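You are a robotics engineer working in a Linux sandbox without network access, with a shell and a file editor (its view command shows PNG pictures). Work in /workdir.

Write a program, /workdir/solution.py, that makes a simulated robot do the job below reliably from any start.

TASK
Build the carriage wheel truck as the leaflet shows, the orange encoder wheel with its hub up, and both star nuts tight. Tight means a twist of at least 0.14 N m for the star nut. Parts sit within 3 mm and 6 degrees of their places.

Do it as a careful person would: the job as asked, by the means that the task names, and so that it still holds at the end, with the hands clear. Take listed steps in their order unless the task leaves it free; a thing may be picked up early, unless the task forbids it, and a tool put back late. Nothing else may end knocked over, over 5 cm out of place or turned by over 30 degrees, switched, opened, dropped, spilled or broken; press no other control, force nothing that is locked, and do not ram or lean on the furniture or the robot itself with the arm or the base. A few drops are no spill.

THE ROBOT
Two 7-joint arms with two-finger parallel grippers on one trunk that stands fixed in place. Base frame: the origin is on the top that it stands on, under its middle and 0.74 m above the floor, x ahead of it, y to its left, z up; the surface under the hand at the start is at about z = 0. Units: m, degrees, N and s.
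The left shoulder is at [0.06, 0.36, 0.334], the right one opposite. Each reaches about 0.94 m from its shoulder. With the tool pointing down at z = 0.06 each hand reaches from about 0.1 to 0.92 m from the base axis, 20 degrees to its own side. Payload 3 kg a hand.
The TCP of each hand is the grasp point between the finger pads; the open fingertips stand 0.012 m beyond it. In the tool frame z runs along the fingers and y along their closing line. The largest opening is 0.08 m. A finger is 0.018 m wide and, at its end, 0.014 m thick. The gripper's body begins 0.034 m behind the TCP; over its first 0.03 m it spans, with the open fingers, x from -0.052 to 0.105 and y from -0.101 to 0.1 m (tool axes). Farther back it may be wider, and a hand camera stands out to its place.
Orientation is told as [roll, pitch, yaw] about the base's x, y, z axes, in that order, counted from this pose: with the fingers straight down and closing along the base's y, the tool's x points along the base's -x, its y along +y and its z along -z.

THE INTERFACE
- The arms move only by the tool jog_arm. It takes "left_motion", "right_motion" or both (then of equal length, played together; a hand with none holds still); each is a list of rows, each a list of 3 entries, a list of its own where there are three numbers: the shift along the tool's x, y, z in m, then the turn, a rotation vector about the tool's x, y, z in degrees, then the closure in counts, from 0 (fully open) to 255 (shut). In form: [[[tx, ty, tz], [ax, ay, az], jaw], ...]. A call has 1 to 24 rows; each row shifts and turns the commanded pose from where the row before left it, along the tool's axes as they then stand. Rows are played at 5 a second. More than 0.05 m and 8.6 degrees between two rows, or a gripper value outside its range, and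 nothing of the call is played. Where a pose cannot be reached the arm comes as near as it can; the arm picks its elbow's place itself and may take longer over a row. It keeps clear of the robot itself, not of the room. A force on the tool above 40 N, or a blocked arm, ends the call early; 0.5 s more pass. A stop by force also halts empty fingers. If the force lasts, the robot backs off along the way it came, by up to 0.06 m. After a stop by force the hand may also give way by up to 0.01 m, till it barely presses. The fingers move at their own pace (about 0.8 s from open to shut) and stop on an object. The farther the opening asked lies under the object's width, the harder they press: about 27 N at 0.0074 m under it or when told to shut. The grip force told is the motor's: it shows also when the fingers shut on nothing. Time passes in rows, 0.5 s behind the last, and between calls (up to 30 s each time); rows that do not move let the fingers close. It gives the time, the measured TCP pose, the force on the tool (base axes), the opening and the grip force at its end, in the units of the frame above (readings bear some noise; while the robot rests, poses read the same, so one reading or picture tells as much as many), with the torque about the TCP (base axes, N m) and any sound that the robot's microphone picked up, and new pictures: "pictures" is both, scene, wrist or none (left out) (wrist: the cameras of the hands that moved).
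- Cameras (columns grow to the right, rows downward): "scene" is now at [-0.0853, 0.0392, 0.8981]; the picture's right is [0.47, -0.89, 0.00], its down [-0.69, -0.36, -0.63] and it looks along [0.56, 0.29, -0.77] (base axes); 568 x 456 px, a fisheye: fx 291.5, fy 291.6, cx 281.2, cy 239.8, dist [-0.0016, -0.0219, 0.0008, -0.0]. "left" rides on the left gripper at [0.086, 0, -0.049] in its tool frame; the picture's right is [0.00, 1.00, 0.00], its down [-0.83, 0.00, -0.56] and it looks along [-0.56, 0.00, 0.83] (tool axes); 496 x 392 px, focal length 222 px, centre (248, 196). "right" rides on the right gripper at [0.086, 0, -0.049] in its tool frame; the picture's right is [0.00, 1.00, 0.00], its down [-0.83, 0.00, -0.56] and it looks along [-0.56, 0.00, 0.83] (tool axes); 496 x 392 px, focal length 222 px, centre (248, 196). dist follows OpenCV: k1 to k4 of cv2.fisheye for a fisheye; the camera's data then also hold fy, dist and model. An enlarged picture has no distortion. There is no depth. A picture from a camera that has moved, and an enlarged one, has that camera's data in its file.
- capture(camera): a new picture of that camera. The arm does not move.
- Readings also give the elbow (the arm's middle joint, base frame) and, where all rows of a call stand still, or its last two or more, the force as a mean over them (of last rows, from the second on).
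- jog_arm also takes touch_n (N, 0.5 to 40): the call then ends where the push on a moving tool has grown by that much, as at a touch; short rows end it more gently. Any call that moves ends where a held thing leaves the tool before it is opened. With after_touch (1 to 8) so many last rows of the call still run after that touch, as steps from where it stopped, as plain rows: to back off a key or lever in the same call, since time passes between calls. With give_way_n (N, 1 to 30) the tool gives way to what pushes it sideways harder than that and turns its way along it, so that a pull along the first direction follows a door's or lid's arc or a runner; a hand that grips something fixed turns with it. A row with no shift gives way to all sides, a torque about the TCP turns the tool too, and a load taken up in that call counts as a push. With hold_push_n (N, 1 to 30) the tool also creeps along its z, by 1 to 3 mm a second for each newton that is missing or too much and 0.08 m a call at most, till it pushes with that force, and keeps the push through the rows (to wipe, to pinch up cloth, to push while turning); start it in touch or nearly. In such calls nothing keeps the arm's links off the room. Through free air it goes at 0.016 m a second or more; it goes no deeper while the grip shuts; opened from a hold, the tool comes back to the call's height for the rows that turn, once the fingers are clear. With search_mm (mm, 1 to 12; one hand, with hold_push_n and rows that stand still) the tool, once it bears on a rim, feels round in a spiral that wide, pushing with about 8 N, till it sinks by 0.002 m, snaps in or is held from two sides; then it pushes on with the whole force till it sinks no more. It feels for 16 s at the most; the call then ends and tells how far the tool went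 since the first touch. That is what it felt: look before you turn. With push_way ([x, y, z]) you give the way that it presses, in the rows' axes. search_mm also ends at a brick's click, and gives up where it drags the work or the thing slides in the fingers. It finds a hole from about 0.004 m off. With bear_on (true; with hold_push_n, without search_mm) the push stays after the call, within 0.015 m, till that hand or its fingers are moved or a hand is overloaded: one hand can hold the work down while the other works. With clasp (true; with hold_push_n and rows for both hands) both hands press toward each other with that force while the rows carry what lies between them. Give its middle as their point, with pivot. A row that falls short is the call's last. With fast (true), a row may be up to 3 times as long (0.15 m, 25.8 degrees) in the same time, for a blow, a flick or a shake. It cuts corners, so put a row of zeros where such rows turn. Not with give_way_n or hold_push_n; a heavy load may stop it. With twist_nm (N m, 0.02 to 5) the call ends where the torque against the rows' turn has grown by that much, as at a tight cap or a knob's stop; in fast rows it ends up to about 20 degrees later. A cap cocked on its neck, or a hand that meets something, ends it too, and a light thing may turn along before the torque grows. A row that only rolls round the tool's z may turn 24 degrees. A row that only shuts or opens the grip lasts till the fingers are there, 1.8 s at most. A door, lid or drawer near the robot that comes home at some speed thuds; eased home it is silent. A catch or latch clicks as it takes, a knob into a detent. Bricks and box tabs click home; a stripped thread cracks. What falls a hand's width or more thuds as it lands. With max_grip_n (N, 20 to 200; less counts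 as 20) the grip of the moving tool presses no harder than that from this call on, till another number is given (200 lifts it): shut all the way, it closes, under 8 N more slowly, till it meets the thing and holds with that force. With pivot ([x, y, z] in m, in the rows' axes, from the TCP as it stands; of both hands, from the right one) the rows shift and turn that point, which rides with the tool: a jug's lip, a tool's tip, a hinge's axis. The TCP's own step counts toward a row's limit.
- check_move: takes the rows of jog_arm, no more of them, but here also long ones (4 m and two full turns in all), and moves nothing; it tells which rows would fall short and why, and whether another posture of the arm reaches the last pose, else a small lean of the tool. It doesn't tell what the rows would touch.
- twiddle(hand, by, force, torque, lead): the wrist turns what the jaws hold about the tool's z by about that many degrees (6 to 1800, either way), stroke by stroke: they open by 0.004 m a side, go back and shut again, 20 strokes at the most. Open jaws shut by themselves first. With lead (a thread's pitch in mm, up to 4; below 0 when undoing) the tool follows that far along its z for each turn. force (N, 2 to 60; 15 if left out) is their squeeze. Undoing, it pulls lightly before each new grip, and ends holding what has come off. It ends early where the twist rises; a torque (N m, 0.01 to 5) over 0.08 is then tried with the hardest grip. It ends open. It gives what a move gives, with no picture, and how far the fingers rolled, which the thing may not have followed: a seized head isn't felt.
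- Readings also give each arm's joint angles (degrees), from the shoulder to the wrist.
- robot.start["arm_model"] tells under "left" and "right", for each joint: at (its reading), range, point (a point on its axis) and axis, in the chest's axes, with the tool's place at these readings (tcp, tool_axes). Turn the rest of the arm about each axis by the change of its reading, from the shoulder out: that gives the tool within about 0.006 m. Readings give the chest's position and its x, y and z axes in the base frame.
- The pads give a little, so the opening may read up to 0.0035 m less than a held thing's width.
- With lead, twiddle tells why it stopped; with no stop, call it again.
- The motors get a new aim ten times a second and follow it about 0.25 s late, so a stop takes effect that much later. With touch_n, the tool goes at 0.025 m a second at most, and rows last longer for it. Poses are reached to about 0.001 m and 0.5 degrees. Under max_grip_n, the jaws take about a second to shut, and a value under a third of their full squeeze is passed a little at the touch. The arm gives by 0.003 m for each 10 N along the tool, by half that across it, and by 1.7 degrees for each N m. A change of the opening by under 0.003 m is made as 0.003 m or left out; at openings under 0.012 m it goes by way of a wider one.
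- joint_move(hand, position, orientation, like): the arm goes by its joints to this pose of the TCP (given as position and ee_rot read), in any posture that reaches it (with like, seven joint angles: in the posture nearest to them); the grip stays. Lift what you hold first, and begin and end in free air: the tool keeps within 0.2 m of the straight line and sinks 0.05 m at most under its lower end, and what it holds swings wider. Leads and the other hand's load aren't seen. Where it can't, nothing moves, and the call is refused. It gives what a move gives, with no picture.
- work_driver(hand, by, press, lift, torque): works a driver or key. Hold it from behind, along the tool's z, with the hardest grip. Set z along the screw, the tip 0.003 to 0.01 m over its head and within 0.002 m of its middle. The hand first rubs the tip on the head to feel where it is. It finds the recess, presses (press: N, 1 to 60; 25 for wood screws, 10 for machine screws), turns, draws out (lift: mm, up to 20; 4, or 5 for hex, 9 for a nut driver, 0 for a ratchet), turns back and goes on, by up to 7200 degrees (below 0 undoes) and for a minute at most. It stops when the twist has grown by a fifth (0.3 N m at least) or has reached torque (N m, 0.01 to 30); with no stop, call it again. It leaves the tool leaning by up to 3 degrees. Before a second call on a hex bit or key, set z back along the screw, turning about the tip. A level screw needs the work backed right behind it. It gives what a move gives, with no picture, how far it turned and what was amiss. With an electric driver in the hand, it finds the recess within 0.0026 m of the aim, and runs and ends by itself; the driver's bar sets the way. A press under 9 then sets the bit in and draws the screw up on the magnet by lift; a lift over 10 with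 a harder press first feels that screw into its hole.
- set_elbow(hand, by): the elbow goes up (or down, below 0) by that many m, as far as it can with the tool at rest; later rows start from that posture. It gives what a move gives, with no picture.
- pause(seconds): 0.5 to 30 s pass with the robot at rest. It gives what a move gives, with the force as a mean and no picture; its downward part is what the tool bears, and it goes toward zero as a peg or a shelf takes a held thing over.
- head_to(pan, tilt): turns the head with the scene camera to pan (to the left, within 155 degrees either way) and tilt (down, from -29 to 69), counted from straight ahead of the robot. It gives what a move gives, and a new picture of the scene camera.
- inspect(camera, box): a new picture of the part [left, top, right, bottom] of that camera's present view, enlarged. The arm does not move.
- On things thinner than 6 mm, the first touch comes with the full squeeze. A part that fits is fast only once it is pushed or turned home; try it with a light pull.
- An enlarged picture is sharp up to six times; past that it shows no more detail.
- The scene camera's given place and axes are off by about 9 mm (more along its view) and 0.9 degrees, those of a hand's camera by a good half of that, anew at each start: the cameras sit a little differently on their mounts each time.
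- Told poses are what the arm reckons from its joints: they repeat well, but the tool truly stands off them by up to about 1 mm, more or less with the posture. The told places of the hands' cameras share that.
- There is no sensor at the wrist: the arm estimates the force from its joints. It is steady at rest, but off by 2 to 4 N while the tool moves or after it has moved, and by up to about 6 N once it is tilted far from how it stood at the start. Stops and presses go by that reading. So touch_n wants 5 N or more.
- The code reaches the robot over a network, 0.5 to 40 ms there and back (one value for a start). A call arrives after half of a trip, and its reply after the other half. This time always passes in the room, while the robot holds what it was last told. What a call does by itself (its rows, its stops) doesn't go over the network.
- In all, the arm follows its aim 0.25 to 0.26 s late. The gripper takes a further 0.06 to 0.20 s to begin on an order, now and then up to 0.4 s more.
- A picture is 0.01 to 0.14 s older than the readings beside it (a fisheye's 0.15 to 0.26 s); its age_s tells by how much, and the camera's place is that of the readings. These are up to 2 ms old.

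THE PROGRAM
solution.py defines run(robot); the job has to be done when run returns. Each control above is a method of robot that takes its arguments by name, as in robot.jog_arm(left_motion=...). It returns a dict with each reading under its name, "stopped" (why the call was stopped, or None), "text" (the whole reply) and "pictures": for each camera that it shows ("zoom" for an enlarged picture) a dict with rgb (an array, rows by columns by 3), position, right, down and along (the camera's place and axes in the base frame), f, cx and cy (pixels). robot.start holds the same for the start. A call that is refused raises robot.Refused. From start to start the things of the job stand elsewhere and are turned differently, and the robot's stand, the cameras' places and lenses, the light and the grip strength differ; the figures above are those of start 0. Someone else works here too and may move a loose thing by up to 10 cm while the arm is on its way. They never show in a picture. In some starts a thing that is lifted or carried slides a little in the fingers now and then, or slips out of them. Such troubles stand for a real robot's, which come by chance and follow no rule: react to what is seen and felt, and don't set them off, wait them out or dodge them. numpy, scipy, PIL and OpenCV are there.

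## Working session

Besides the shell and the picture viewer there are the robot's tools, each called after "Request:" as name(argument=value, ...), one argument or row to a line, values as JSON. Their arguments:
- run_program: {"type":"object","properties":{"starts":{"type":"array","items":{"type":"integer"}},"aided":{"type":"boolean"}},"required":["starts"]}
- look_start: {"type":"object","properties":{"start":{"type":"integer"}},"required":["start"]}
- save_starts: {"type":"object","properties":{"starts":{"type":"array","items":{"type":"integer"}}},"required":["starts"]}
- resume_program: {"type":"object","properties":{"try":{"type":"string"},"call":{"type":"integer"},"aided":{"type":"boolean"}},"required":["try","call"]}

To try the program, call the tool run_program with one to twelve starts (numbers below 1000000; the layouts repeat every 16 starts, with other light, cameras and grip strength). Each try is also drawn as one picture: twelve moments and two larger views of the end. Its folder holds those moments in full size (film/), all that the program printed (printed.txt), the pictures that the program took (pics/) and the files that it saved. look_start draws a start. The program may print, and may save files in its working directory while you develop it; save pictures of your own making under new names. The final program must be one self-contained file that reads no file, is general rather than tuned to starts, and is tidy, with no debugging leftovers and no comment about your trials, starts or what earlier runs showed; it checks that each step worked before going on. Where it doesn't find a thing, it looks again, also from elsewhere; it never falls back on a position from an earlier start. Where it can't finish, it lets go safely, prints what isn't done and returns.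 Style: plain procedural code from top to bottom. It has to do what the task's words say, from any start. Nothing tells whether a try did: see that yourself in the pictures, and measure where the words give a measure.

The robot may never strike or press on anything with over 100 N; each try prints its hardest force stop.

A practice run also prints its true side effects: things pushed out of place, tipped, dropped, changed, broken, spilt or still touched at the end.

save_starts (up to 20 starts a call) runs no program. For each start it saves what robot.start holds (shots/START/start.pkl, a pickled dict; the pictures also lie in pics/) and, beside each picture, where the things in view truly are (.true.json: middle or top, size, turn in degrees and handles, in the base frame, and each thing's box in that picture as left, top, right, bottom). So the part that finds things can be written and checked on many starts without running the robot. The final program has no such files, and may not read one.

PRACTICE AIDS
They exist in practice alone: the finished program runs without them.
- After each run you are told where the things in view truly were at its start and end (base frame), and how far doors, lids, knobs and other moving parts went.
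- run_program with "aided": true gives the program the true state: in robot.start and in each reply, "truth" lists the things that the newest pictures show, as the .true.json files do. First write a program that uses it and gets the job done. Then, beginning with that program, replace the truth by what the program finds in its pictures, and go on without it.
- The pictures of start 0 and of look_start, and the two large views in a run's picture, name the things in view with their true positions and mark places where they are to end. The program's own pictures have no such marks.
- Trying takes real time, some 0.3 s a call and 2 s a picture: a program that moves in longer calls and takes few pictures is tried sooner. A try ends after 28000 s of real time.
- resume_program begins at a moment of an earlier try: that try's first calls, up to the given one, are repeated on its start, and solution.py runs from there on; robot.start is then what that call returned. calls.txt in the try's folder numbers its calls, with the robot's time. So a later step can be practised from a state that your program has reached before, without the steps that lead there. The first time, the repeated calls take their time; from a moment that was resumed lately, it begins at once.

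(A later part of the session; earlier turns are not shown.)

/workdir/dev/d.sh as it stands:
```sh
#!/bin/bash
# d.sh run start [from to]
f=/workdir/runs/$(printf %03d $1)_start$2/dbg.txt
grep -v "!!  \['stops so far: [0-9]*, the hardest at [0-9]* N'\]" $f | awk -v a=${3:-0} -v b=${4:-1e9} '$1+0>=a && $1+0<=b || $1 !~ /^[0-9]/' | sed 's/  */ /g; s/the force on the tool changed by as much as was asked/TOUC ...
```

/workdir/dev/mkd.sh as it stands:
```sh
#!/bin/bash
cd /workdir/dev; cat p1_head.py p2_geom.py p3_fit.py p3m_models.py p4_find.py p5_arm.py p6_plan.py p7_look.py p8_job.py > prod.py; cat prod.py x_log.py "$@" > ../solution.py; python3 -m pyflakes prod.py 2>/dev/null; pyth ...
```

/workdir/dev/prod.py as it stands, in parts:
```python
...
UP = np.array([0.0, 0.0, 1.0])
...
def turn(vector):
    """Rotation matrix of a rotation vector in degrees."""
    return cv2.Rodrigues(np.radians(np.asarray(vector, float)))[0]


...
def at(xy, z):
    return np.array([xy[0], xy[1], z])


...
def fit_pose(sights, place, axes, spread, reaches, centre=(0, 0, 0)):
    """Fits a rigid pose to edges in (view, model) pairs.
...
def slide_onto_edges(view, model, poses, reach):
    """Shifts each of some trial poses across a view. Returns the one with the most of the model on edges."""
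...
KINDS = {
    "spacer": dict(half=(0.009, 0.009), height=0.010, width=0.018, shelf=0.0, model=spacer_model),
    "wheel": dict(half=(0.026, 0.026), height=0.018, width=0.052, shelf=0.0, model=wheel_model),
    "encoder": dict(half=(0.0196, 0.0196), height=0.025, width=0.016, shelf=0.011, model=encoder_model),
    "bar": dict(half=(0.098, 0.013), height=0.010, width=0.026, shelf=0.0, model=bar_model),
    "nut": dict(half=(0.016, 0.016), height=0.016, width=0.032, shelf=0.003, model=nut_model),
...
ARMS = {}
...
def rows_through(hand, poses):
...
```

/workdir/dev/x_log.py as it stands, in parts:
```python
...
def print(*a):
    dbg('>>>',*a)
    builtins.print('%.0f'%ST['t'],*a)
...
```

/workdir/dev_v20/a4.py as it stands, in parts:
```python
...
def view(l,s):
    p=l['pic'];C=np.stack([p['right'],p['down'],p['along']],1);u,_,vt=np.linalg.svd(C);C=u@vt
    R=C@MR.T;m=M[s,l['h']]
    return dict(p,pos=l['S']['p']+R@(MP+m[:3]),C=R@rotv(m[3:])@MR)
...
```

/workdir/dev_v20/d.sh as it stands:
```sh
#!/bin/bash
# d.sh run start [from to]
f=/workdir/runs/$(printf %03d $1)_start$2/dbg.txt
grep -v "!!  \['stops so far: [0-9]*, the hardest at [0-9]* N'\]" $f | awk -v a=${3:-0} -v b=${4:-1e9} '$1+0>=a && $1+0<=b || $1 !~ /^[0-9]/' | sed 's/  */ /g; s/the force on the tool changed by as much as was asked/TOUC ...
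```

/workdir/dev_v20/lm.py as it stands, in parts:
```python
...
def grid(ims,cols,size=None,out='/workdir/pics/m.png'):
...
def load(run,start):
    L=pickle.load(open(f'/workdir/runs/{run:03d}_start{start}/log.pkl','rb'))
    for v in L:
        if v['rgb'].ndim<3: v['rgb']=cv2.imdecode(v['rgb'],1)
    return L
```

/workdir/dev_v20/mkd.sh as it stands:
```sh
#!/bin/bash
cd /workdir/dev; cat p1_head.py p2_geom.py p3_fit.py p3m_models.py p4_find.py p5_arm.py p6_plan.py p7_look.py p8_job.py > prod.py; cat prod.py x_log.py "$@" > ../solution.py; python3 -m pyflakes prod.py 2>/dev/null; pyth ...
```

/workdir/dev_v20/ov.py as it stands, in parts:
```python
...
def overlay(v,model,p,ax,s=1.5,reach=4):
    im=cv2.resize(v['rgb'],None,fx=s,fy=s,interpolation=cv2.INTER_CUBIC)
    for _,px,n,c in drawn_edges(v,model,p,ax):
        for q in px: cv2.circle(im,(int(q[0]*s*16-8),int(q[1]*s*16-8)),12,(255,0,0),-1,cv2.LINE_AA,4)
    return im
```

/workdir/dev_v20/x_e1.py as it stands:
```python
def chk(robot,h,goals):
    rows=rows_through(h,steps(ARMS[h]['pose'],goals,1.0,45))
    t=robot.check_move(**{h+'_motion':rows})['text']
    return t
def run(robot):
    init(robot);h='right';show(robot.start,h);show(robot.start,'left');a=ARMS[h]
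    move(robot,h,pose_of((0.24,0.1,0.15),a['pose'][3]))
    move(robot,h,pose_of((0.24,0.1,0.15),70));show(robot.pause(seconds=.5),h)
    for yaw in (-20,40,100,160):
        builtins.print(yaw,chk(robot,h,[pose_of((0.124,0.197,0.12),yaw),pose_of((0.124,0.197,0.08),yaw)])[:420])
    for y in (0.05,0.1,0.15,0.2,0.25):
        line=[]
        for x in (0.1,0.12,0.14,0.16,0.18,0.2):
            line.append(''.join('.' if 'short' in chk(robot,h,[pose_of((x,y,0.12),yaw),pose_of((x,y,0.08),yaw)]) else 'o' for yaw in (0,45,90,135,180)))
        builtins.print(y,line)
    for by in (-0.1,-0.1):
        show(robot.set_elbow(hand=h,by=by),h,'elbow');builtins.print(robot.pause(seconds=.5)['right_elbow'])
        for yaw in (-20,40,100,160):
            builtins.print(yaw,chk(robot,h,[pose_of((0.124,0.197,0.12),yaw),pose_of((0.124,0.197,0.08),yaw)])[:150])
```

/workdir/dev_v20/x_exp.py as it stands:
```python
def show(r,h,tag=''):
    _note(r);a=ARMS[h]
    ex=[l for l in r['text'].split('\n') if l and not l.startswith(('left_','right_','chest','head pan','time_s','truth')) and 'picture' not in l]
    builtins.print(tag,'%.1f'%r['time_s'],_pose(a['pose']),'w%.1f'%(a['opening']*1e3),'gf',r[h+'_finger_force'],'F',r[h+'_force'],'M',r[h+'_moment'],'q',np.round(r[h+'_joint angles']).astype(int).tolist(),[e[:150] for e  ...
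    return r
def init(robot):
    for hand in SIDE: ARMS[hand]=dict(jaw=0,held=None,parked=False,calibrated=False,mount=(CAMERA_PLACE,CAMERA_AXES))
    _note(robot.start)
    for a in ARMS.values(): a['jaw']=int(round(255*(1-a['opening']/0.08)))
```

```bash
cd /workdir/dev; cp prod.py ../solution.py; mkdir -p ../dev_v27; cp *.py *.sh ../dev_v27/; W=230 ./d.sh 27 42 225 300 | head -70; echo; W=200 ./d.sh 27 40 545 580 | head -30
```

```text
 226.9 #265 held True [-0.51 0. 13.28] lean 0.2 skew -0.00 w 0.017 v58 sh 1.00
 226.9 #266 stays True [-0.34 0.04 -0.08] v59 sh 0.31
 233.9 #274 aim [ 0.14 0.24 -0.58]
 235.0 #275 lowered [420.2 88.0 82.5 y81.1 l0.2] to 82.3
 236.1 #277 held True [-0.54 -0.07 13.29] lean 0.3 skew -0.00 w 0.0166 v60 sh 1.00
 237.8 #278 lowered [420.1 87.2 58.7 y81.1 l0.2] to 58.5
 237.8 #278 let_go right
 241.3 #282 goto right [348.3 153.8 135.0 y82.8 l0.0] of 48 checks 23 elbows [[4, 31, 66], [20, -21, 59]]
 242.3 #284 plate right [341.59 97.85 0.67] 172.86 v61 sh 0.59 0.58
 242.3 #285 seat spacer -0.20 v62 sh 0.88
 242.3 #285 fill ('spacer', 1)
 242.3 #285 pick ('spacer', 1)
 242.3 #285 look_about
 246.7 #288 goto right [262.6 321.5 14.0 y73.4 l0.0] of 18 checks 24 elbows [[4, 31, 66], [30, -15, 40]]
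 247.7 #290 stock 63 nut(346,342)2.8 spa(262,322)3.4
 247.7 #291 part True spacer [262.54 324.61 -0.06] -2.7 v64 sh 0.98
 251.4 #295 part True spacer [262.23 324.72 0.17] -2.7 v65 sh 1.00
 254.9 #299 aim [ 0.37 -0.22 0.23]
 259.3 #303 held True [ 0.16 -0.1 13.56] lean -0.0 skew 0.00 w 0.017 v66 sh 0.98
 260.0 #304 !! ["right hand out of reach, approached as far as the arm can: row 1 (row 1: the arm would meet the robot's body; short by 0.03 m and 0.0 degrees)"] [('[262.2 324.5 13.9 y73.4 l0.0]', 0.017, [0.9, 2.0, 1.6])]
 260.0 #304 >>> Trouble: the arm fell short.
 260.0 #304 recover
 262.7 #307 !! ["right hand out of reach, approached as far as the arm can: row 1 (row 1: the arm would meet the robot's body; short by 0.018 m and 0.0 degrees)"] [('[262.6 324.2 31.6 y73.4 l-0.1]', 0.03, [0.3, 1.6, -0.7])]
 262.7 #307 >>> Trouble: the arm fell short.
 262.7 #307 recover
 264.4 #309 !! ["right hand out of reach, approached as far as the arm can: row 1 (row 1: the arm would meet the robot's body; short by 0.03 m and 0.0 degrees)"] [('[262.8 324.5 31.5 y73.4 l-0.1]', 0.03, [0.5, 0.7, 0.2])]
 264.4 #309 >>> Trouble: the arm fell short.
 264.4 #309 recover
 266.1 #311 !! ["right hand out of reach, approached as far as the arm can: row 1 (row 1: the arm would meet the robot's body; short by 0.03 m and 0.0 degrees)"] [('[262.8 324.5 31.5 y73.4 l-0.1]', 0.03, [0.5, 0.7, 0.1])]
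 266.1 #311 >>> Trouble: the arm fell short.
 266.1 #311 recover
 267.8 #313 !! ["right hand out of reach, approached as far as the arm can: row 1 (row 1: the arm would meet the robot's body; short by 0.03 m and 0.0 degrees)"] [('[262.8 324.4 31.5 y73.4 l-0.1]', 0.03, [0.4, 0.6, 0.1])]
 267.8 #313 >>> Trouble: the arm fell short.
 267.8 #313 recover
 269.6 #315 !! ["right hand out of reach, approached as far as the arm can: row 1 (row 1: the arm would meet the robot's body; short by 0.03 m and 0.0 degrees)"] [('[262.8 324.5 31.5 y73.4 l-0.1]', 0.03, [0.6, 0.6, 0.2])]
 269.6 #315 >>> Trouble: the arm fell short.
 269.6 #315 recover
 271.3 #317 !! ["right hand out of reach, approached as far as the arm can: row 1 (row 1: the arm would meet the robot's body; short by 0.03 m and 0.0 degrees)"] [('[262.8 324.4 31.5 y73.4 l-0.1]', 0.03, [0.5, 0.6, 0.1])]
 271.3 #317 >>> Trouble: the arm fell short.
 271.3 #317 recover
 273.0 #319 !! ["right hand out of reach, approached as far as the arm can: row 1 (row 1: the arm would meet the robot's body; short by 0.03 m and 0.0 degrees)"] [('[262.8 324.5 31.5 y73.4 l-0.1]', 0.03, [0.5, 0.6, 0.1])]
 273.0 #319 >>> Trouble: the arm fell short.
 273.0 #319 recover
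 274.7 #321 !! ["right hand out of reach, approached as far as the arm can: row 1 (row 1: the arm would meet the robot's body; short by 0.03 m and 0.0 degrees)"] [('[262.8 324.5 31.5 y73.4 l-0.1]', 0.03, [0.5, 0.7, 0.0])]
 274.7 #321 >>> Trouble: the arm fell short.
 274.7 #321 recover
 276.4 #323 !! ["right hand out of reach, approached as far as the arm can: row 1 (row 1: the arm would meet the robot's body; short by 0.03 m and 0.0 degrees)"] [('[262.8 324.4 31.5 y73.4 l-0.1]', 0.03, [0.4, 0.6, 0.1])]
 276.4 #323 >>> Trouble: the arm fell short.
 276.4 #323 recover
 278.2 #325 !! ["right hand out of reach, approached as far as the arm can: row 1 (row 1: the arm would meet the robot's body; short by 0.03 m and 0.0 degrees)"] [('[262.8 324.5 31.5 y73.4 l-0.1]', 0.03, [0.5, 0.6, 0.1])]
 278.2 #325 >>> Trouble: the arm fell short.
 278.2 #325 recover
 279.9 #327 !! ["right hand out of reach, approached as far as the arm can: row 1 (row 1: the arm would meet the robot's body; short by 0.03 m and 0.0 degrees)"] [('[262.8 324.4 31.5 y73.4 l-0.1]', 0.03, [0.5, 0.6, 0.1])]
 279.9 #327 >>> Trouble: the arm fell short.
 279.9 #327 recover
 281.6 #329 !! ["right hand out of reach, approached as far as the arm can: row 1 (row 1: the arm would meet the robot's body; short by 0.03 m and 0.0 degrees)"] [('[262.8 324.5 31.5 y73.4 l-0.1]', 0.03, [0.4, 0.5, 0.1])]
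 281.6 #329 >>> Trouble: the arm fell short.
 281.6 #329 recover
 283.3 #331 !! ["right hand out of reach, approached as far as the arm can: row 1 (row 1: the arm would meet the robot's body; short by 0.03 m and 0.0 degrees)"] [('[262.8 324.4 31.5 y73.4 l-0.1]', 0.03, [0.4, 0.5, 0.0])]
 283.3 #331 >>> Trouble: the arm fell short.
 283.3 #331 recover
 285.1 #333 !! ["right hand out of reach, approached as far as the arm can: row 1 (row 1: the arm would meet the robot's body; short by 0.03 m and 0.0 degrees)"] [('[262.8 324.4 31.5 y73.4 l-0.1]', 0.03, [0.5, 0.5, 0.1])]
 285.1 #333 >>> Trouble: the arm fell short.
 285.1 #333 recover
 286.8 #335 !! ["right hand out of reach, approached as far as the arm can: row 1 (row 1: the arm would meet the robot's body; short by 0.03 m and 0.0 degrees)"] [('[262.8 324.5 31.5 y73.4 l-0.1]', 0.03, [0.6, 0.6, 0.0])]
 286.8 #335 >>> Trouble: the arm fell short.
 286.8 #335 recover
 288.5 #337 !! ["right hand out of reach, approached as far as the arm can: row 1 (row 1: the arm would meet the robot's body; short by 0.03 m and 0.0 degrees)"] [('[262.8 324.5 31.5 y73.4 l-0.1]', 0.03, [0.5, 0.5, 0.1])]
 288.5 #337 >>> Trouble: the arm fell short.
 288.5 #337 recover

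 546.0 #584 goto right [93.0 141.3 14.0 y264.0 l0.0] of 3 checks 71 elbows [[6, 31, 66], [31, -24, 50]]
 547.0 #586 stock 116 nut(189,122)2.6 bar(93,141)4.5
 547.0 #587 part True bar [ 94.31 142.25 0.11] 83.6 v117 sh 1.00
 550.6 #591 part True bar [ 94.56 142.69 0.14] 83.6 v118 sh 1.00
 555.9 #597 aim [-0.36 -0.29 0.16]
 560.3 #601 held True [ 0.68 0.06 14.59] lean 0.5 skew -0.24 w 0.0259 v119 sh 0.98
 561.1 #602 !! ["right hand out of reach, approached as far as the arm can: row 1 (row 1: the arm would meet the robot's body; short by 0.018 m and 0.0 degrees)"] [('[101.7 154.2 30.0 y263.8 l-0.2]', 
 561.1 #602 >>> Trouble: the arm fell short.
 561.1 #602 recover
 563.2 #604 put_down right
 568.0 #606 !! ['heard: thud', 'row 22 (right hand): the held thing left the tool; the commanded pose is now the measured one'] [('[296.7 -122.6 120.5 y106.3 l0.3]', 0.0, [0.4, 0.8, -1.1])]
 568.0 #606 >>> Trouble: a move was stopped.
 568.0 #606 recover
 570.1 #608 fill ('bar', 0)
 570.1 #608 find_lost ('bar', 0)
 570.1 #608 look_down right
 571.8 #610 goto right [296.5 -122.4 220.0 y75.1 l15.0] of 83 checks 73 elbows [[6, 31, 66], [17, -49, 62]]
 572.8 #613 stock 121 nut(232,-77)2.1 nut(188,109)1.7 bar(288,-108)3.8
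 572.8 #613 pick ('bar', 0)
 572.8 #613 look_about
```

```bash
cd /workdir/dev; W=200 ./d.sh 27 36 232 330 | head -50; echo; W=200 ./d.sh 27 39 228 300 | head -40; cat lm.py ov.py x_exp.py x_e1.py x_res.py
```

```text
 235.1 #237 goto right [234.2 109.9 135.0 y177.8 l0.0] of 60 checks 23 elbows [[-1, 36, 65], [3, -20, 62]]
 236.1 #239 plate right [295.4 107.13 0.92] 87.86 v51 sh 0.76 0.76
 236.1 #239 thread_on right ('wheel', -1)
 239.2 #242 !! ['heard: thud'] [('[254.5 83.1 130.5 y148.1 l-0.4]', 0.0547, [-1.7, 0.1, 0.4])]
 240.6 #245 >>> DROP wheel at plate(-25,40,130) -> ([-28, 54, 17], 'tilt', 24)
 240.6 #245 >>> Trouble: a move was stopped.
 240.6 #245 recover
 243.0 #247 fill ('wheel', -1)
 243.0 #247 find_lost ('wheel', -1)
 243.0 #247 look_down right
 245.6 #249 goto right [254.5 83.1 220.0 y81.3 l15.0] of 84 checks 25 elbows [[-1, 36, 65], [-3, -20, 60]]
 246.7 #252 stock 53 whe(236,84)4.1 nut(90,136)2.3 nut(144,-41)1.7 nut(4,-13)1.6 nut(1,11)1.3 spa(382,96)3.4 spa(404,-113)3.2
 246.7 #252 pick ('wheel', -1)
 246.7 #252 look_about
 262.5 #259 goto left [429.6 263.2 14.0 y-44.7 l0.0] of 46 checks 27 elbows [[13, 34, 65], [6, -30, 66]]
 263.6 #261 stock 54 whe(428,259)3.4
 263.6 #262 part True wheel [428.6 263.15 -0.15] 0.1 v55 sh 0.91
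 266.7 #266 part True wheel [428.02 262.66 -0.18] 0.1 v56 sh 0.96
 270.4 #270 aim [-0.22 -0.36 0.48]
 275.4 #274 held True [-0.08 -0.06 14.31] lean -0.7 skew -0.00 w 0.0503 v57 sh 0.95
 277.1 #276 put_on left ('wheel', -1)
 278.9 #278 goto left [346.5 105.1 135.0 y-2.1 l0.0] of 52 checks 28 elbows [[9, 31, 66], [6, -30, 66]]
 279.9 #280 plate left [293.94 106.63 0.47] 88.00 v58 sh 0.84 0.84
 279.9 #280 thread_on left ('wheel', -1)
 283.1 #282 goto left [291.2 26.9 47.0 y-85.3 l-0.7] of 21 checks 29 elbows [[12, 29, 65], [6, -30, 66]]
 284.1 #284 held True [-0.11 -0.05 14.31] lean -0.7 skew -0.01 w 0.0503 v59 sh 0.88
 286.0 #287 held True [-0.11 -0.04 14.31] lean -0.7 skew -0.01 w 0.0503 v60 sh 0.89
 286.0 #288 stays True [-0.27 0.35 0.4 ] v61 sh 0.81
 300.2 #304 aim [ 0.41 -0.04 0.22]
 304.3 #309 >>> DROP wheel at plate(-80,-0,87) -> ([-80, -1, 33], 'tilt', 0)
 305.3 #310 !! ['row 1 (left hand): TOUCH'] [('[291.6 26.7 86.6 y-85.5 l-1.1]', 0.0072, [1.8, -0.6, 1.8])]
 306.0 #311 lowered [291.6 26.8 86.6 y-85.5 l-1.2] to 84.0
 307.1 #312 >>> Trouble: the wheel is not in the fingers.
 307.1 #312 recover
 308.9 #314 !! ['row 1 (left hand): the held thing left the tool; the commanded pose is now the measured one'] [('[290.7 27.6 117.0 y-85.6 l-1.0]', 0.0, [1.6, -1.5, -0.7])]
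 308.9 #314 >>> Trouble: a move was stopped.
 308.9 #314 recover
 311.2 #316 fill ('wheel', -1)
 311.2 #316 find_lost ('wheel', -1)
 314.2 #318 goto left [345.1 104.7 135.0 y-2.0 l0.0] of 52 checks 30 elbows [[9, 31, 65], [6, -30, 66]]
 315.3 #320 plate left [293.05 106.71 0.65] 87.39 v62 sh 0.75 0.75
 315.3 #321 seat wheel -0.32 v63 sh 0.87
 316.5 #323 goto left [344.1 104.3 135.0 y-2.6 l0.0] of 52 checks 31 elbows [[9, 31, 66], [6, -30, 66]]
 317.5 #325 plate left [293. 106.72 0.58] 87.40 v64 sh 0.72 0.72
 317.5 #326 seat wheel -0.30 v65 sh 0.86
 317.5 #326 fill ('wheel', 1)
 317.5 #326 pick ('wheel', 1)
 317.5 #326 look_about

 228.4 #223 put_on left ('wheel', 1)
 230.9 #225 goto left [322.1 58.6 135.0 y1.8 l0.0] of 58 checks 19 elbows [[-2, 21, 61], [-7, -43, 63]]
 231.9 #227 plate left [266.22 56.95 0.29] 92.10 v49 sh 0.87 0.87
 231.9 #227 thread_on left ('wheel', 1)
 234.5 #230 !! ['heard: thud'] [('[312.3 72.2 132.0 y-12.5 l-0.2]', 0.0562, [1.6, -0.2, 0.6])]
 235.8 #233 >>> DROP wheel at plate(14,-47,132) -> None
 235.8 #233 >>> Trouble: a move was stopped.
 235.8 #233 recover
 238.1 #235 fill ('wheel', 1)
 238.1 #235 find_lost ('wheel', 1)
 238.1 #235 look_down left
 240.7 #237 goto left [312.3 72.2 220.0 y-78.8 l15.0] of 84 checks 21 elbows [[-3, 26, 63], [-7, -43, 63]]
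 241.7 #240 stock 51 whe(389,70)3.7 nut(444,-202)3.0 nut(405,185)2.2 spa(35,-80)3.3 spa(89,120)3.1 bar(373,37)2.4
 241.7 #240 pick ('wheel', 1)
 241.7 #240 look_about
 247.3 #243 goto left [389.3 70.2 15.9 y-146.3 l15.0] of 2 checks 22 elbows [[8, 23, 63], [-7, -43, 63]]
 248.3 #245 stock 52 whe(381,70)2.8 nut(406,184)1.8 bar(372,37)4.1
 248.3 #246 part False wheel [381.3 70.2 0. ] 0.0 v53 sh 0.33
 248.3 #246 survey
 256.7 #256 stock 53 enc(301,-340)1.8 whe(394,75)4.0 nut(439,-212)2.8 nut(405,185)2.7 spa(84,119)2.9 spa(25,-85)2.6 bar(372,36)2.6
 256.7 #256 look_about
 256.7 #256 >>> Trouble: no wheel was found in reach.
 256.7 #256 recover
 261.4 #257 fill ('wheel', 1)
 261.4 #257 pick ('wheel', 1)
 261.4 #257 survey
 262.4 #264 stock 53 enc(300,-340)1.8 whe(394,75)4.0 nut(440,-212)2.8 nut(405,186)2.7 spa(84,119)2.9 spa(25,-85)2.6 bar(373,36)2.6
 262.4 #264 look_about
 262.4 #264 >>> Trouble: no wheel was found in reach.
 262.4 #264 recover
 267.6 #265 fill ('wheel', 1)
 267.6 #265 pick ('wheel', 1)
 267.6 #265 survey
 268.6 #272 stock 53 enc(300,-341)1.8 whe(394,75)4.0 nut(439,-212)2.8 nut(404,186)2.7 spa(84,119)2.9 spa(25,-85)2.6 bar(372,36)2.5
 268.6 #272 look_about
 268.6 #272 >>> Trouble: no wheel was found in reach.
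 268.6 #272 recover
 273.8 #273 fill ('wheel', 1)
 273.8 #273 pick ('wheel', 1)
 273.8 #273 survey
import sys,glob,pickle,numpy as np,cv2
def grid(ims,cols,size=None,out='/workdir/pics/m.png'):
    size=size or 496
    hh=int(size*392/496)
    rows=(len(ims)+cols-1)//cols
    G=np.zeros((hh*rows,size*cols,3),np.uint8)
    for i,a in enumerate(ims):
        s=min(size/a.shape[1],hh/a.shape[0]); a=cv2.resize(a,None,fx=s,fy=s,interpolation=cv2.INTER_AREA)
        G[hh*(i//cols):,size*(i%cols):][:a.shape[0],:a.shape[1]]=a
    cv2.imwrite(out,G[...,::-1])
def load(run,start):
    L=pickle.load(open(f'/workdir/runs/{run:03d}_start{start}/log.pkl','rb'))
    for v in L:
        if v['rgb'].ndim<3: v['rgb']=cv2.imdecode(v['rgb'],1)
    return L
exec(open('/workdir/dev/p1_head.py').read());exec(open('/workdir/dev/p2_geom.py').read());exec(open('/workdir/dev/p3_fit.py').read())
exec(open('/workdir/dev/p3m_models.py').read())
from lm import *
np.set_printoptions(suppress=True,precision=2,linewidth=200)
def overlay(v,model,p,ax,s=1.5,reach=4):
    im=cv2.resize(v['rgb'],None,fx=s,fy=s,interpolation=cv2.INTER_CUBIC)
    for _,px,n,c in drawn_edges(v,model,p,ax):
        for q in px: cv2.circle(im,(int(q[0]*s*16-8),int(q[1]*s*16-8)),12,(255,0,0),-1,cv2.LINE_AA,4)
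    return im
def show(r,h,tag=''):
    _note(r);a=ARMS[h]
    ex=[l for l in r['text'].split('\n') if l and not l.startswith(('left_','right_','chest','head pan','time_s','truth')) and 'picture' not in l]
    builtins.print(tag,'%.1f'%r['time_s'],_pose(a['pose']),'w%.1f'%(a['opening']*1e3),'gf',r[h+'_finger_force'],'F',r[h+'_force'],'M',r[h+'_moment'],'q',np.round(r[h+'_joint angles']).astype(int).tolist(),[e[:150] for e in ex])
    return r
def init(robot):
    for hand in SIDE: ARMS[hand]=dict(jaw=0,held=None,parked=False,calibrated=False,mount=(CAMERA_PLACE,CAMERA_AXES))
    _note(robot.start)
    for a in ARMS.values(): a['jaw']=int(round(255*(1-a['opening']/0.08)))
def run(robot):
    init(robot);h='right';a=ARMS[h]
    op=a['jaw']
    Q=lambda rows,**k: _note(robot.jog_arm(**{h+'_motion':rows},**k))
    for g in (None,22,200):
        j=255 if g else op
        r=Q([[[0,0,0],[0,0,0],j]],**({'max_grip_n':g} if g else {}))
        M=[]
        for i in range(20):
            r=Q([[[0,0,0],[0,0,4],j]]+[[[0,0,0],[0,0,0],j]]*3);M.append(r[h+'_moment'][2])
        builtins.print(g,r[h+'_finger_force'],'mean %.2f'%np.mean(M),M)
        Q([[[0,0,0],[0,0,0],op]]);Q([[[0,0,0],[0,0,-20],op]]*4)
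_sv=survey
def survey(robot):
    if not ST.get('res'):
        ST['res']=1
        for s in WORLD['seats'][:FILLED]: s['filled']=True
        del WORLD['seats'][UPTO:]
    return _sv(robot)
_run2=run
def run(robot):
    if not all(h in (robot.start.get('pictures') or {}) for h in SIDE):
        robot.start['pictures']={h:robot.capture(camera=h)['pictures'][h] for h in SIDE}
    _run2(robot)
```

```bash
cd /workdir/dev; sed -n 300,306p ../runs/027_start42/calls.txt | cut -c1-200; cat > x_e1.py <<'EOF'
def run(robot):
    init(robot);h='right';a=ARMS[h];a['jaw']=255
    for x in ARMS.values(): x['shunned']=np.zeros((0,5))
    show(robot.pause(seconds=0.5),h,'start')
    p=a['pose'].copy()
    def chk(tag,poses):
        t=robot.check_move(**{h+'_motion':rows_through(h,poses)})['text']
        builtins.print(tag,t[:260].replace('\n',' | '))
    for dz in (0.004,0.01,0.02,0.03,0.06,0.1): chk('up %g'%dz,[p+[0,0,dz,0,0]])
    chk('fine',[p+[0,0,0.004*i,0,0] for i in range(1,25)])
    for dx in (0.003,0.006,0.012,0.03): chk('away %g'%dx,[p+[dx,0,0.03,0,0],p+[dx,0,0.1,0,0]])
    for dy in (-0.01,0.01): chk('y %g'%dy,[p+[0,dy,0.03,0,0],p+[0,dy,0.1,0,0]])
    for dw in (-10,10): chk('yaw %g'%dw,[p+[0,0,0.03,dw,0],p+[0,0,0.1,dw,0]])
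    show(robot.jog_arm(**{h+'_motion':rows_through(h,[p+[0,0,0.004*i,0,0] for i in range(1,25)])}),h,'fine')
    show(robot.jog_arm(**{h+'_motion':rows_through(h,[p+[0,0,0.02,0,0]])}),h,'down') if a['pose'][2]<0.06 else None
EOF
./mkd.sh x_exp.py x_e1.py
```

```text
300 257.4 s jog_arm
301 258.3 s jog_arm
302 259.3 s pause
303 259.3 s inspect
304 260.0 s jog_arm
305 261.0 s pause
306 262.0 s jog_arm
1517 prod.py
```

Request:
resume_program(
  try="027_start42",
  call=303,
)

```text
start 42: the program ran to its end; ended at 262 s after 18 calls; force stops 0; side effects: wt high0 is still touched; picture: runs/028_start42/film.png
truly, at the start (base frame, m): truck plate middle [0.341, 0.097, 0.038], turned -7.0 degrees; grooved wheel middle [0.416, 0.275, 0.009], turned -35.0 degrees; grooved wheel middle [0.224, -0.278, 0.009], turned -158.0 degrees; encoder wheel middle [0.106, 0.077, 0.013], turned -75.0 degrees; keeper bar middle [0.423, -0.078, 0.005], turned 75.0 degrees; star nut middle [0.346, 0.347, 0.008], turned -166.0 degrees; star nut middle [0.532, -0.121, 0.008], turned -126.0 degrees; leaflet middle [0.66, 0.209, 0.133], turned -92.0 degrees
truly, at the end (base frame, m): truck plate middle [0.341, 0.098, 0.038], turned -7.0 degrees; brass spacer middle [0.262, 0.325, 0.019], turned 23.0 degrees; grooved wheel middle [0.261, 0.108, 0.033], turned -135.0 degrees; encoder wheel middle [0.106, 0.077, 0.013], turned -75.0 degrees; keeper bar middle [0.423, -0.078, 0.005], turned 75.0 degrees; star nut middle [0.346, 0.347, 0.008], turned -166.0 degrees; leaflet middle [0.66, 0.209, 0.133], turned -92.0 degrees
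fall short: row 1 (row 1: the arm would meet the robot's body; short by 0.02 m and 0.0 degrees; no clear posture reaches the last pose from here; it does with the tool turned by [4.0, 14.0, 0.0] degrees about the base axes)
up 0.03 right hand would fall short: row 1 (row 1: the arm would meet the robot's body; short by 0.03 m and 0.0 degrees; no clear posture reaches the last pose from here; it does with the tool turned by [4.0, 14.0, 0.0] degrees about the base axes)
up 0.06 right hand would fall short: row 1 (row 1: the arm would meet the robot's body; short by 0.06 m and 0.0 degrees; no clear posture reaches the last pose from here; it does with the tool turned by [4.0, 14.0, 0.0] degrees about the base axes)
up 0.1 right hand would fall short: row 1 (row 1: the arm would meet the robot's body; short by 0.1 m and 0.0 degrees; another posture of the arm reaches the last pose)
fine right hand would fall short: row 1 (row 1: the arm would meet the robot's body; short by 0.004 m and 0.0 degrees; another posture of the arm reaches the last pose)
away 0.003 every row is in reach
away 0.006 every row is in reach
away 0.012 every row is in reach
away 0.03 every row is in reach
y -0.01 right hand would fall short: row 1 (row 1: the arm would meet the robot's body; short by 0.031 m and 0.0 degrees; another posture of the arm reaches the last pose)
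y 0.01 right hand would fall short: row 1, 2 (row 1: the arm would meet the robot's body; short by 0.032 m and 0.0 degrees; no clear posture reaches the last pose from here; it does with the tool turned by [4.0, 14.0, 0.0] degrees about the base axes)
yaw -10 every row is in reach
yaw 10 right hand would fall short: row 1, 2 (row 1: the arm would meet the robot's body; short by 0.03 m and 10.0 degrees; another posture of the arm reaches the last pose)
fine 261.2 [262.3 324.1 13.7 y73.4 l0.0] w17.0 gf 35.0 F [0.9, 2.0, 1.6] M [-0.28, 0.02, 0.0] q [26, 99, 85, 78, -98, 83, 31] ["right hand out of reach, approached as far as the arm can: row 1 (row 1: the arm would meet the robot's body; short by 0.004 m and 0.0 degrees)", "right joints allow a turn about the tool's z of: [60.0, 0.0]"]
down 261.9 [263.0 324.7 27.8 y73.5 l-0.2] w17.0 gf 34.9 F [-0.3, 2.5, 0.3] M [-0.31, -0.05, -0.06] q [26, 98, 86, 79, -97, 84, 32] ["right hand out of reach, approached as far as the arm can: row 1 (row 1: the arm would meet the robot's body; short by 0.006 m and 0.0 degrees)", "right joints allow a turn about the tool's z of: [60.0, 0.0]"]
```

```bash
cd /workdir/runs; grep -h DROP 027*/printed.txt | sort -k3,3; ls -d 02[4-8]* | tr '\n' ' '
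```

```text
424 DROP bar at plate(-37,-77,130) -> ([-37, -73, 24], 'tilt', 90)
682 DROP nut at plate(-81,0,98) -> ([-79, -1, 77], 'tilt', 0)
162 DROP spacer at plate(80,0,93) -> ([80, -3, 19], 'tilt', 0)
320 DROP spacer at plate(-80,-0,58) -> ([-80, 0, 46], 'tilt', 0)
517 DROP spacer at plate(80,-0,88) -> ([80, 1, 47], 'tilt', 0)
80 DROP spacer at plate(-80,-0,69) -> ([-80, 0, 19], 'tilt', 0)
94 DROP spacer at plate(53,-17,124) -> ([53, -17, 19], 'tilt', 0)
164 DROP wheel at plate(-37,33,126) -> ([-24, 61, 15], 'tilt', 19)
179 DROP wheel at plate(36,77,123) -> ([35, 69, 8], 'tilt', 0)
180 DROP wheel at plate(80,1,68) -> ([81, 1, 32], 'tilt', 0)
208 DROP wheel at plate(-187,56,123) -> ([-187, 44, 8], 'tilt', 0)
224 DROP wheel at plate(103,-74,121) -> ([104, -71, 8], 'tilt', 0)
236 DROP wheel at plate(14,-47,132) -> None
241 DROP wheel at plate(-25,40,130) -> ([-28, 54, 17], 'tilt', 24)
253 DROP wheel at plate(26,70,122) -> ([6, 84, 8], 'tilt', 0)
304 DROP wheel at plate(-80,-0,87) -> ([-80, -1, 33], 'tilt', 0)
024_start19 025_start35 025_start41 026_start41 027_start34 027_start36 027_start37 027_start38 027_start39 027_start40 027_start42 027_start45 028_start42 
```

```bash
cd /workdir/dev; for s in 36 37; do grep -n "part False wheel" ../runs/027_start$s/dbg.txt | head -4; done; grep -n "part False" ../runs/027_start34/dbg.txt | head -4; grep -n "part False" ../runs/027_start39/dbg.txt | head; W=200 ./d.sh 27 36 326 400 | head -30
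```

```text
168: 334.4 #336     part False wheel [223.5  87.1   0. ] 0.0 v67 sh 0.29
111: 221.1 #236     part False wheel [178.  -76.7   0. ] 0.0 v49 sh 0.34
117: 243.8 #253     part False wheel [183. -75.   0.] 0.0 v51 sh 0.39
123: 263.9 #270     part False wheel [189. -74.   0.] 0.0 v53 sh 0.40
129: 284.7 #287     part False wheel [181. -78.   0.] 0.0 v55 sh 0.30
13:  36.7 #33     part False spacer [143.87  61.15  -0.16] -0.0 v6 sh 0.00
48:  92.1 #97     part False spacer [143.87  61.15  -0.16] -0.0 v19 sh 0.00
124: 248.3 #246     part False wheel [381.3  70.2   0. ] 0.0 v53 sh 0.33
 333.3 #333 goto right [236.5 84.1 14.0 y173.3 l0.0] of 2 checks 33 elbows [[-1, 36, 65], [21, -28, 61]]
 334.4 #335 stock 66 whe(223,87)1.5 nut(106,137)2.0 nut(144,-39)1.6
 334.4 #336 part False wheel [223.5 87.1 0. ] 0.0 v67 sh 0.29
 334.4 #336 survey
 344.6 #346 stock 67 enc(19,-227)1.6 whe(239,84)3.1 nut(137,-43)2.2 nut(86,137)2.0 nut(-11,-511)1.1 spa(403,-113)3.3 spa(382,97)3.2 bar(340,-217)2.6
 344.6 #346 look_about
 344.6 #346 >>> Trouble: no wheel was found in reach.
 344.6 #346 recover
 350.1 #347 fill ('wheel', 1)
 350.1 #347 pick ('wheel', 1)
 350.1 #347 survey
 351.1 #354 stock 67 enc(19,-227)1.6 whe(238,84)3.1 nut(137,-42)2.2 nut(85,137)2.0 nut(-11,-511)1.1 spa(403,-113)3.3 spa(382,97)3.2 bar(340,-217)2.6
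 351.1 #354 look_about
 351.1 #354 >>> Trouble: no wheel was found in reach.
 351.1 #354 recover
 356.5 #355 fill ('wheel', 1)
 356.5 #355 pick ('wheel', 1)
 356.5 #355 survey
 357.5 #362 stock 67 enc(19,-227)1.6 whe(238,84)3.1 nut(137,-43)2.2 nut(88,140)2.0 nut(-11,-511)1.1 spa(403,-113)3.3 spa(382,97)3.1 bar(340,-217)2.6
 357.5 #362 look_about
 357.5 #362 >>> Trouble: no wheel was found in reach.
 357.5 #362 recover
 361.8 #363 fill ('wheel', 1)
 361.8 #363 pick ('wheel', 1)
 361.8 #363 survey
 362.8 #370 stock 67 enc(19,-227)1.6 whe(238,84)3.1 nut(136,-43)2.2 nut(86,137)2.0 nut(-11,-511)1.1 spa(403,-113)3.2 spa(382,97)3.1 bar(340,-217)2.6
 362.8 #370 look_about
 362.8 #370 >>> Trouble: no wheel was found in reach.
 362.8 #370 recover
 367.4 #371 fill ('wheel', 1)
```

```bash
cd /workdir/dev; cat > t_lean.py <<'EOF'
import os;os.environ['OMP_NUM_THREADS']='1'
exec(open('ov.py').read())
import time
def fit_leaning(view, part):
    shape=KINDS[part['kind']];model=shape['model']
    trials=[]
    fits=[]
    for tilt in (0,12,24,36):
        trials=[]
        for way in range(0,360,30) if tilt else [0]:
            axes=turn(tilt*turn([0,0,way])[:,0])@turn([0,0,part['yaw']])
            trials.append((part['place']+UP*shape['half'][1]*np.sin(np.radians(tilt)),axes))
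        pixels=int(np.clip(0.015*view['f']/np.linalg.norm(part['place']-view['place']),4,90))
        st=slide_onto_edges(view,model,trials,pixels)
        fits.append(fit_pose([(view,model)],*st,[0.01,0.01,0.01,10,10,4],(16,10,6,3,3),(0,0,shape['height']/2)))
    print([('%.2f'%f[2],'%.0f'%np.degrees(np.arccos(f[1][2,2]))) for f in fits])
    return max(fits,key=lambda f:f[2])
ims=[]
for r,s,i,p in [(27,36,53,(236,84)),(27,36,67,(223,87)),(27,37,49,(178,-77)),(27,37,51,(183,-75)),(27,37,53,(189,-74)),(27,37,55,(181,-78)),(27,39,51,(389,70)),(27,39,53,(381,70))]:
    v=load(r,s)[i];t=time.time()
    pl,ax,sh=fit_leaning(v,dict(kind='wheel',place=at(np.array(p)/1e3,0),yaw=0))
    print(s,i,(pl+ax[:,2]*.009)*1e3,ax[:,2],'%.2f'%sh,'%.1fs'%(time.time()-t))
    ims.append(overlay(v,wheel_model,pl,ax))
grid(ims,4,400)
EOF
python3 t_lean.py
```

```text
[('0.78', '8'), ('0.68', '13'), ('0.92', '23'), ('0.70', '30')]
36 53 [240.05  80.64  17.03] [-0.39  0.01  0.92] 0.92 0.4s
[('0.90', '22'), ('0.90', '23'), ('0.90', '23'), ('0.23', '21')]
36 67 [236.72  81.94  17.68] [-0.38  0.02  0.92] 0.90 1.5s
[('1.00', '20'), ('1.00', '20'), ('1.00', '20'), ('1.00', '20')]
37 49 [179.62 -75.98  16.93] [-0.33 -0.    0.94] 1.00 1.7s
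[('0.94', '19'), ('0.95', '19'), ('0.94', '19'), ('0.56', '29')]
37 51 [179.29 -75.69  16.76] [-0.33 -0.    0.95] 0.95 1.5s
[('0.89', '19'), ('0.89', '19'), ('0.89', '19'), ('0.70', '24')]
37 53 [180.03 -75.55  16.31] [-0.33 -0.    0.94] 0.89 1.2s
[('0.92', '19'), ('0.92', '19'), ('0.92', '19'), ('0.30', '36')]
37 55 [178.88 -75.52  16.38] [-0.33 -0.    0.94] 0.92 1.2s
[('0.77', '1'), ('0.76', '1'), ('0.72', '21'), ('0.73', '20')]
39 51 [384.42  75.14  18.38] [-0.01  0.01  1.  ] 0.77 0.3s
[('1.00', '0'), ('1.00', '0'), ('0.60', '15'), ('0.56', '16')]
39 53 [384.5   74.91  18.9 ] [-0.01 -0.    1.  ] 1.00 1.3s
```

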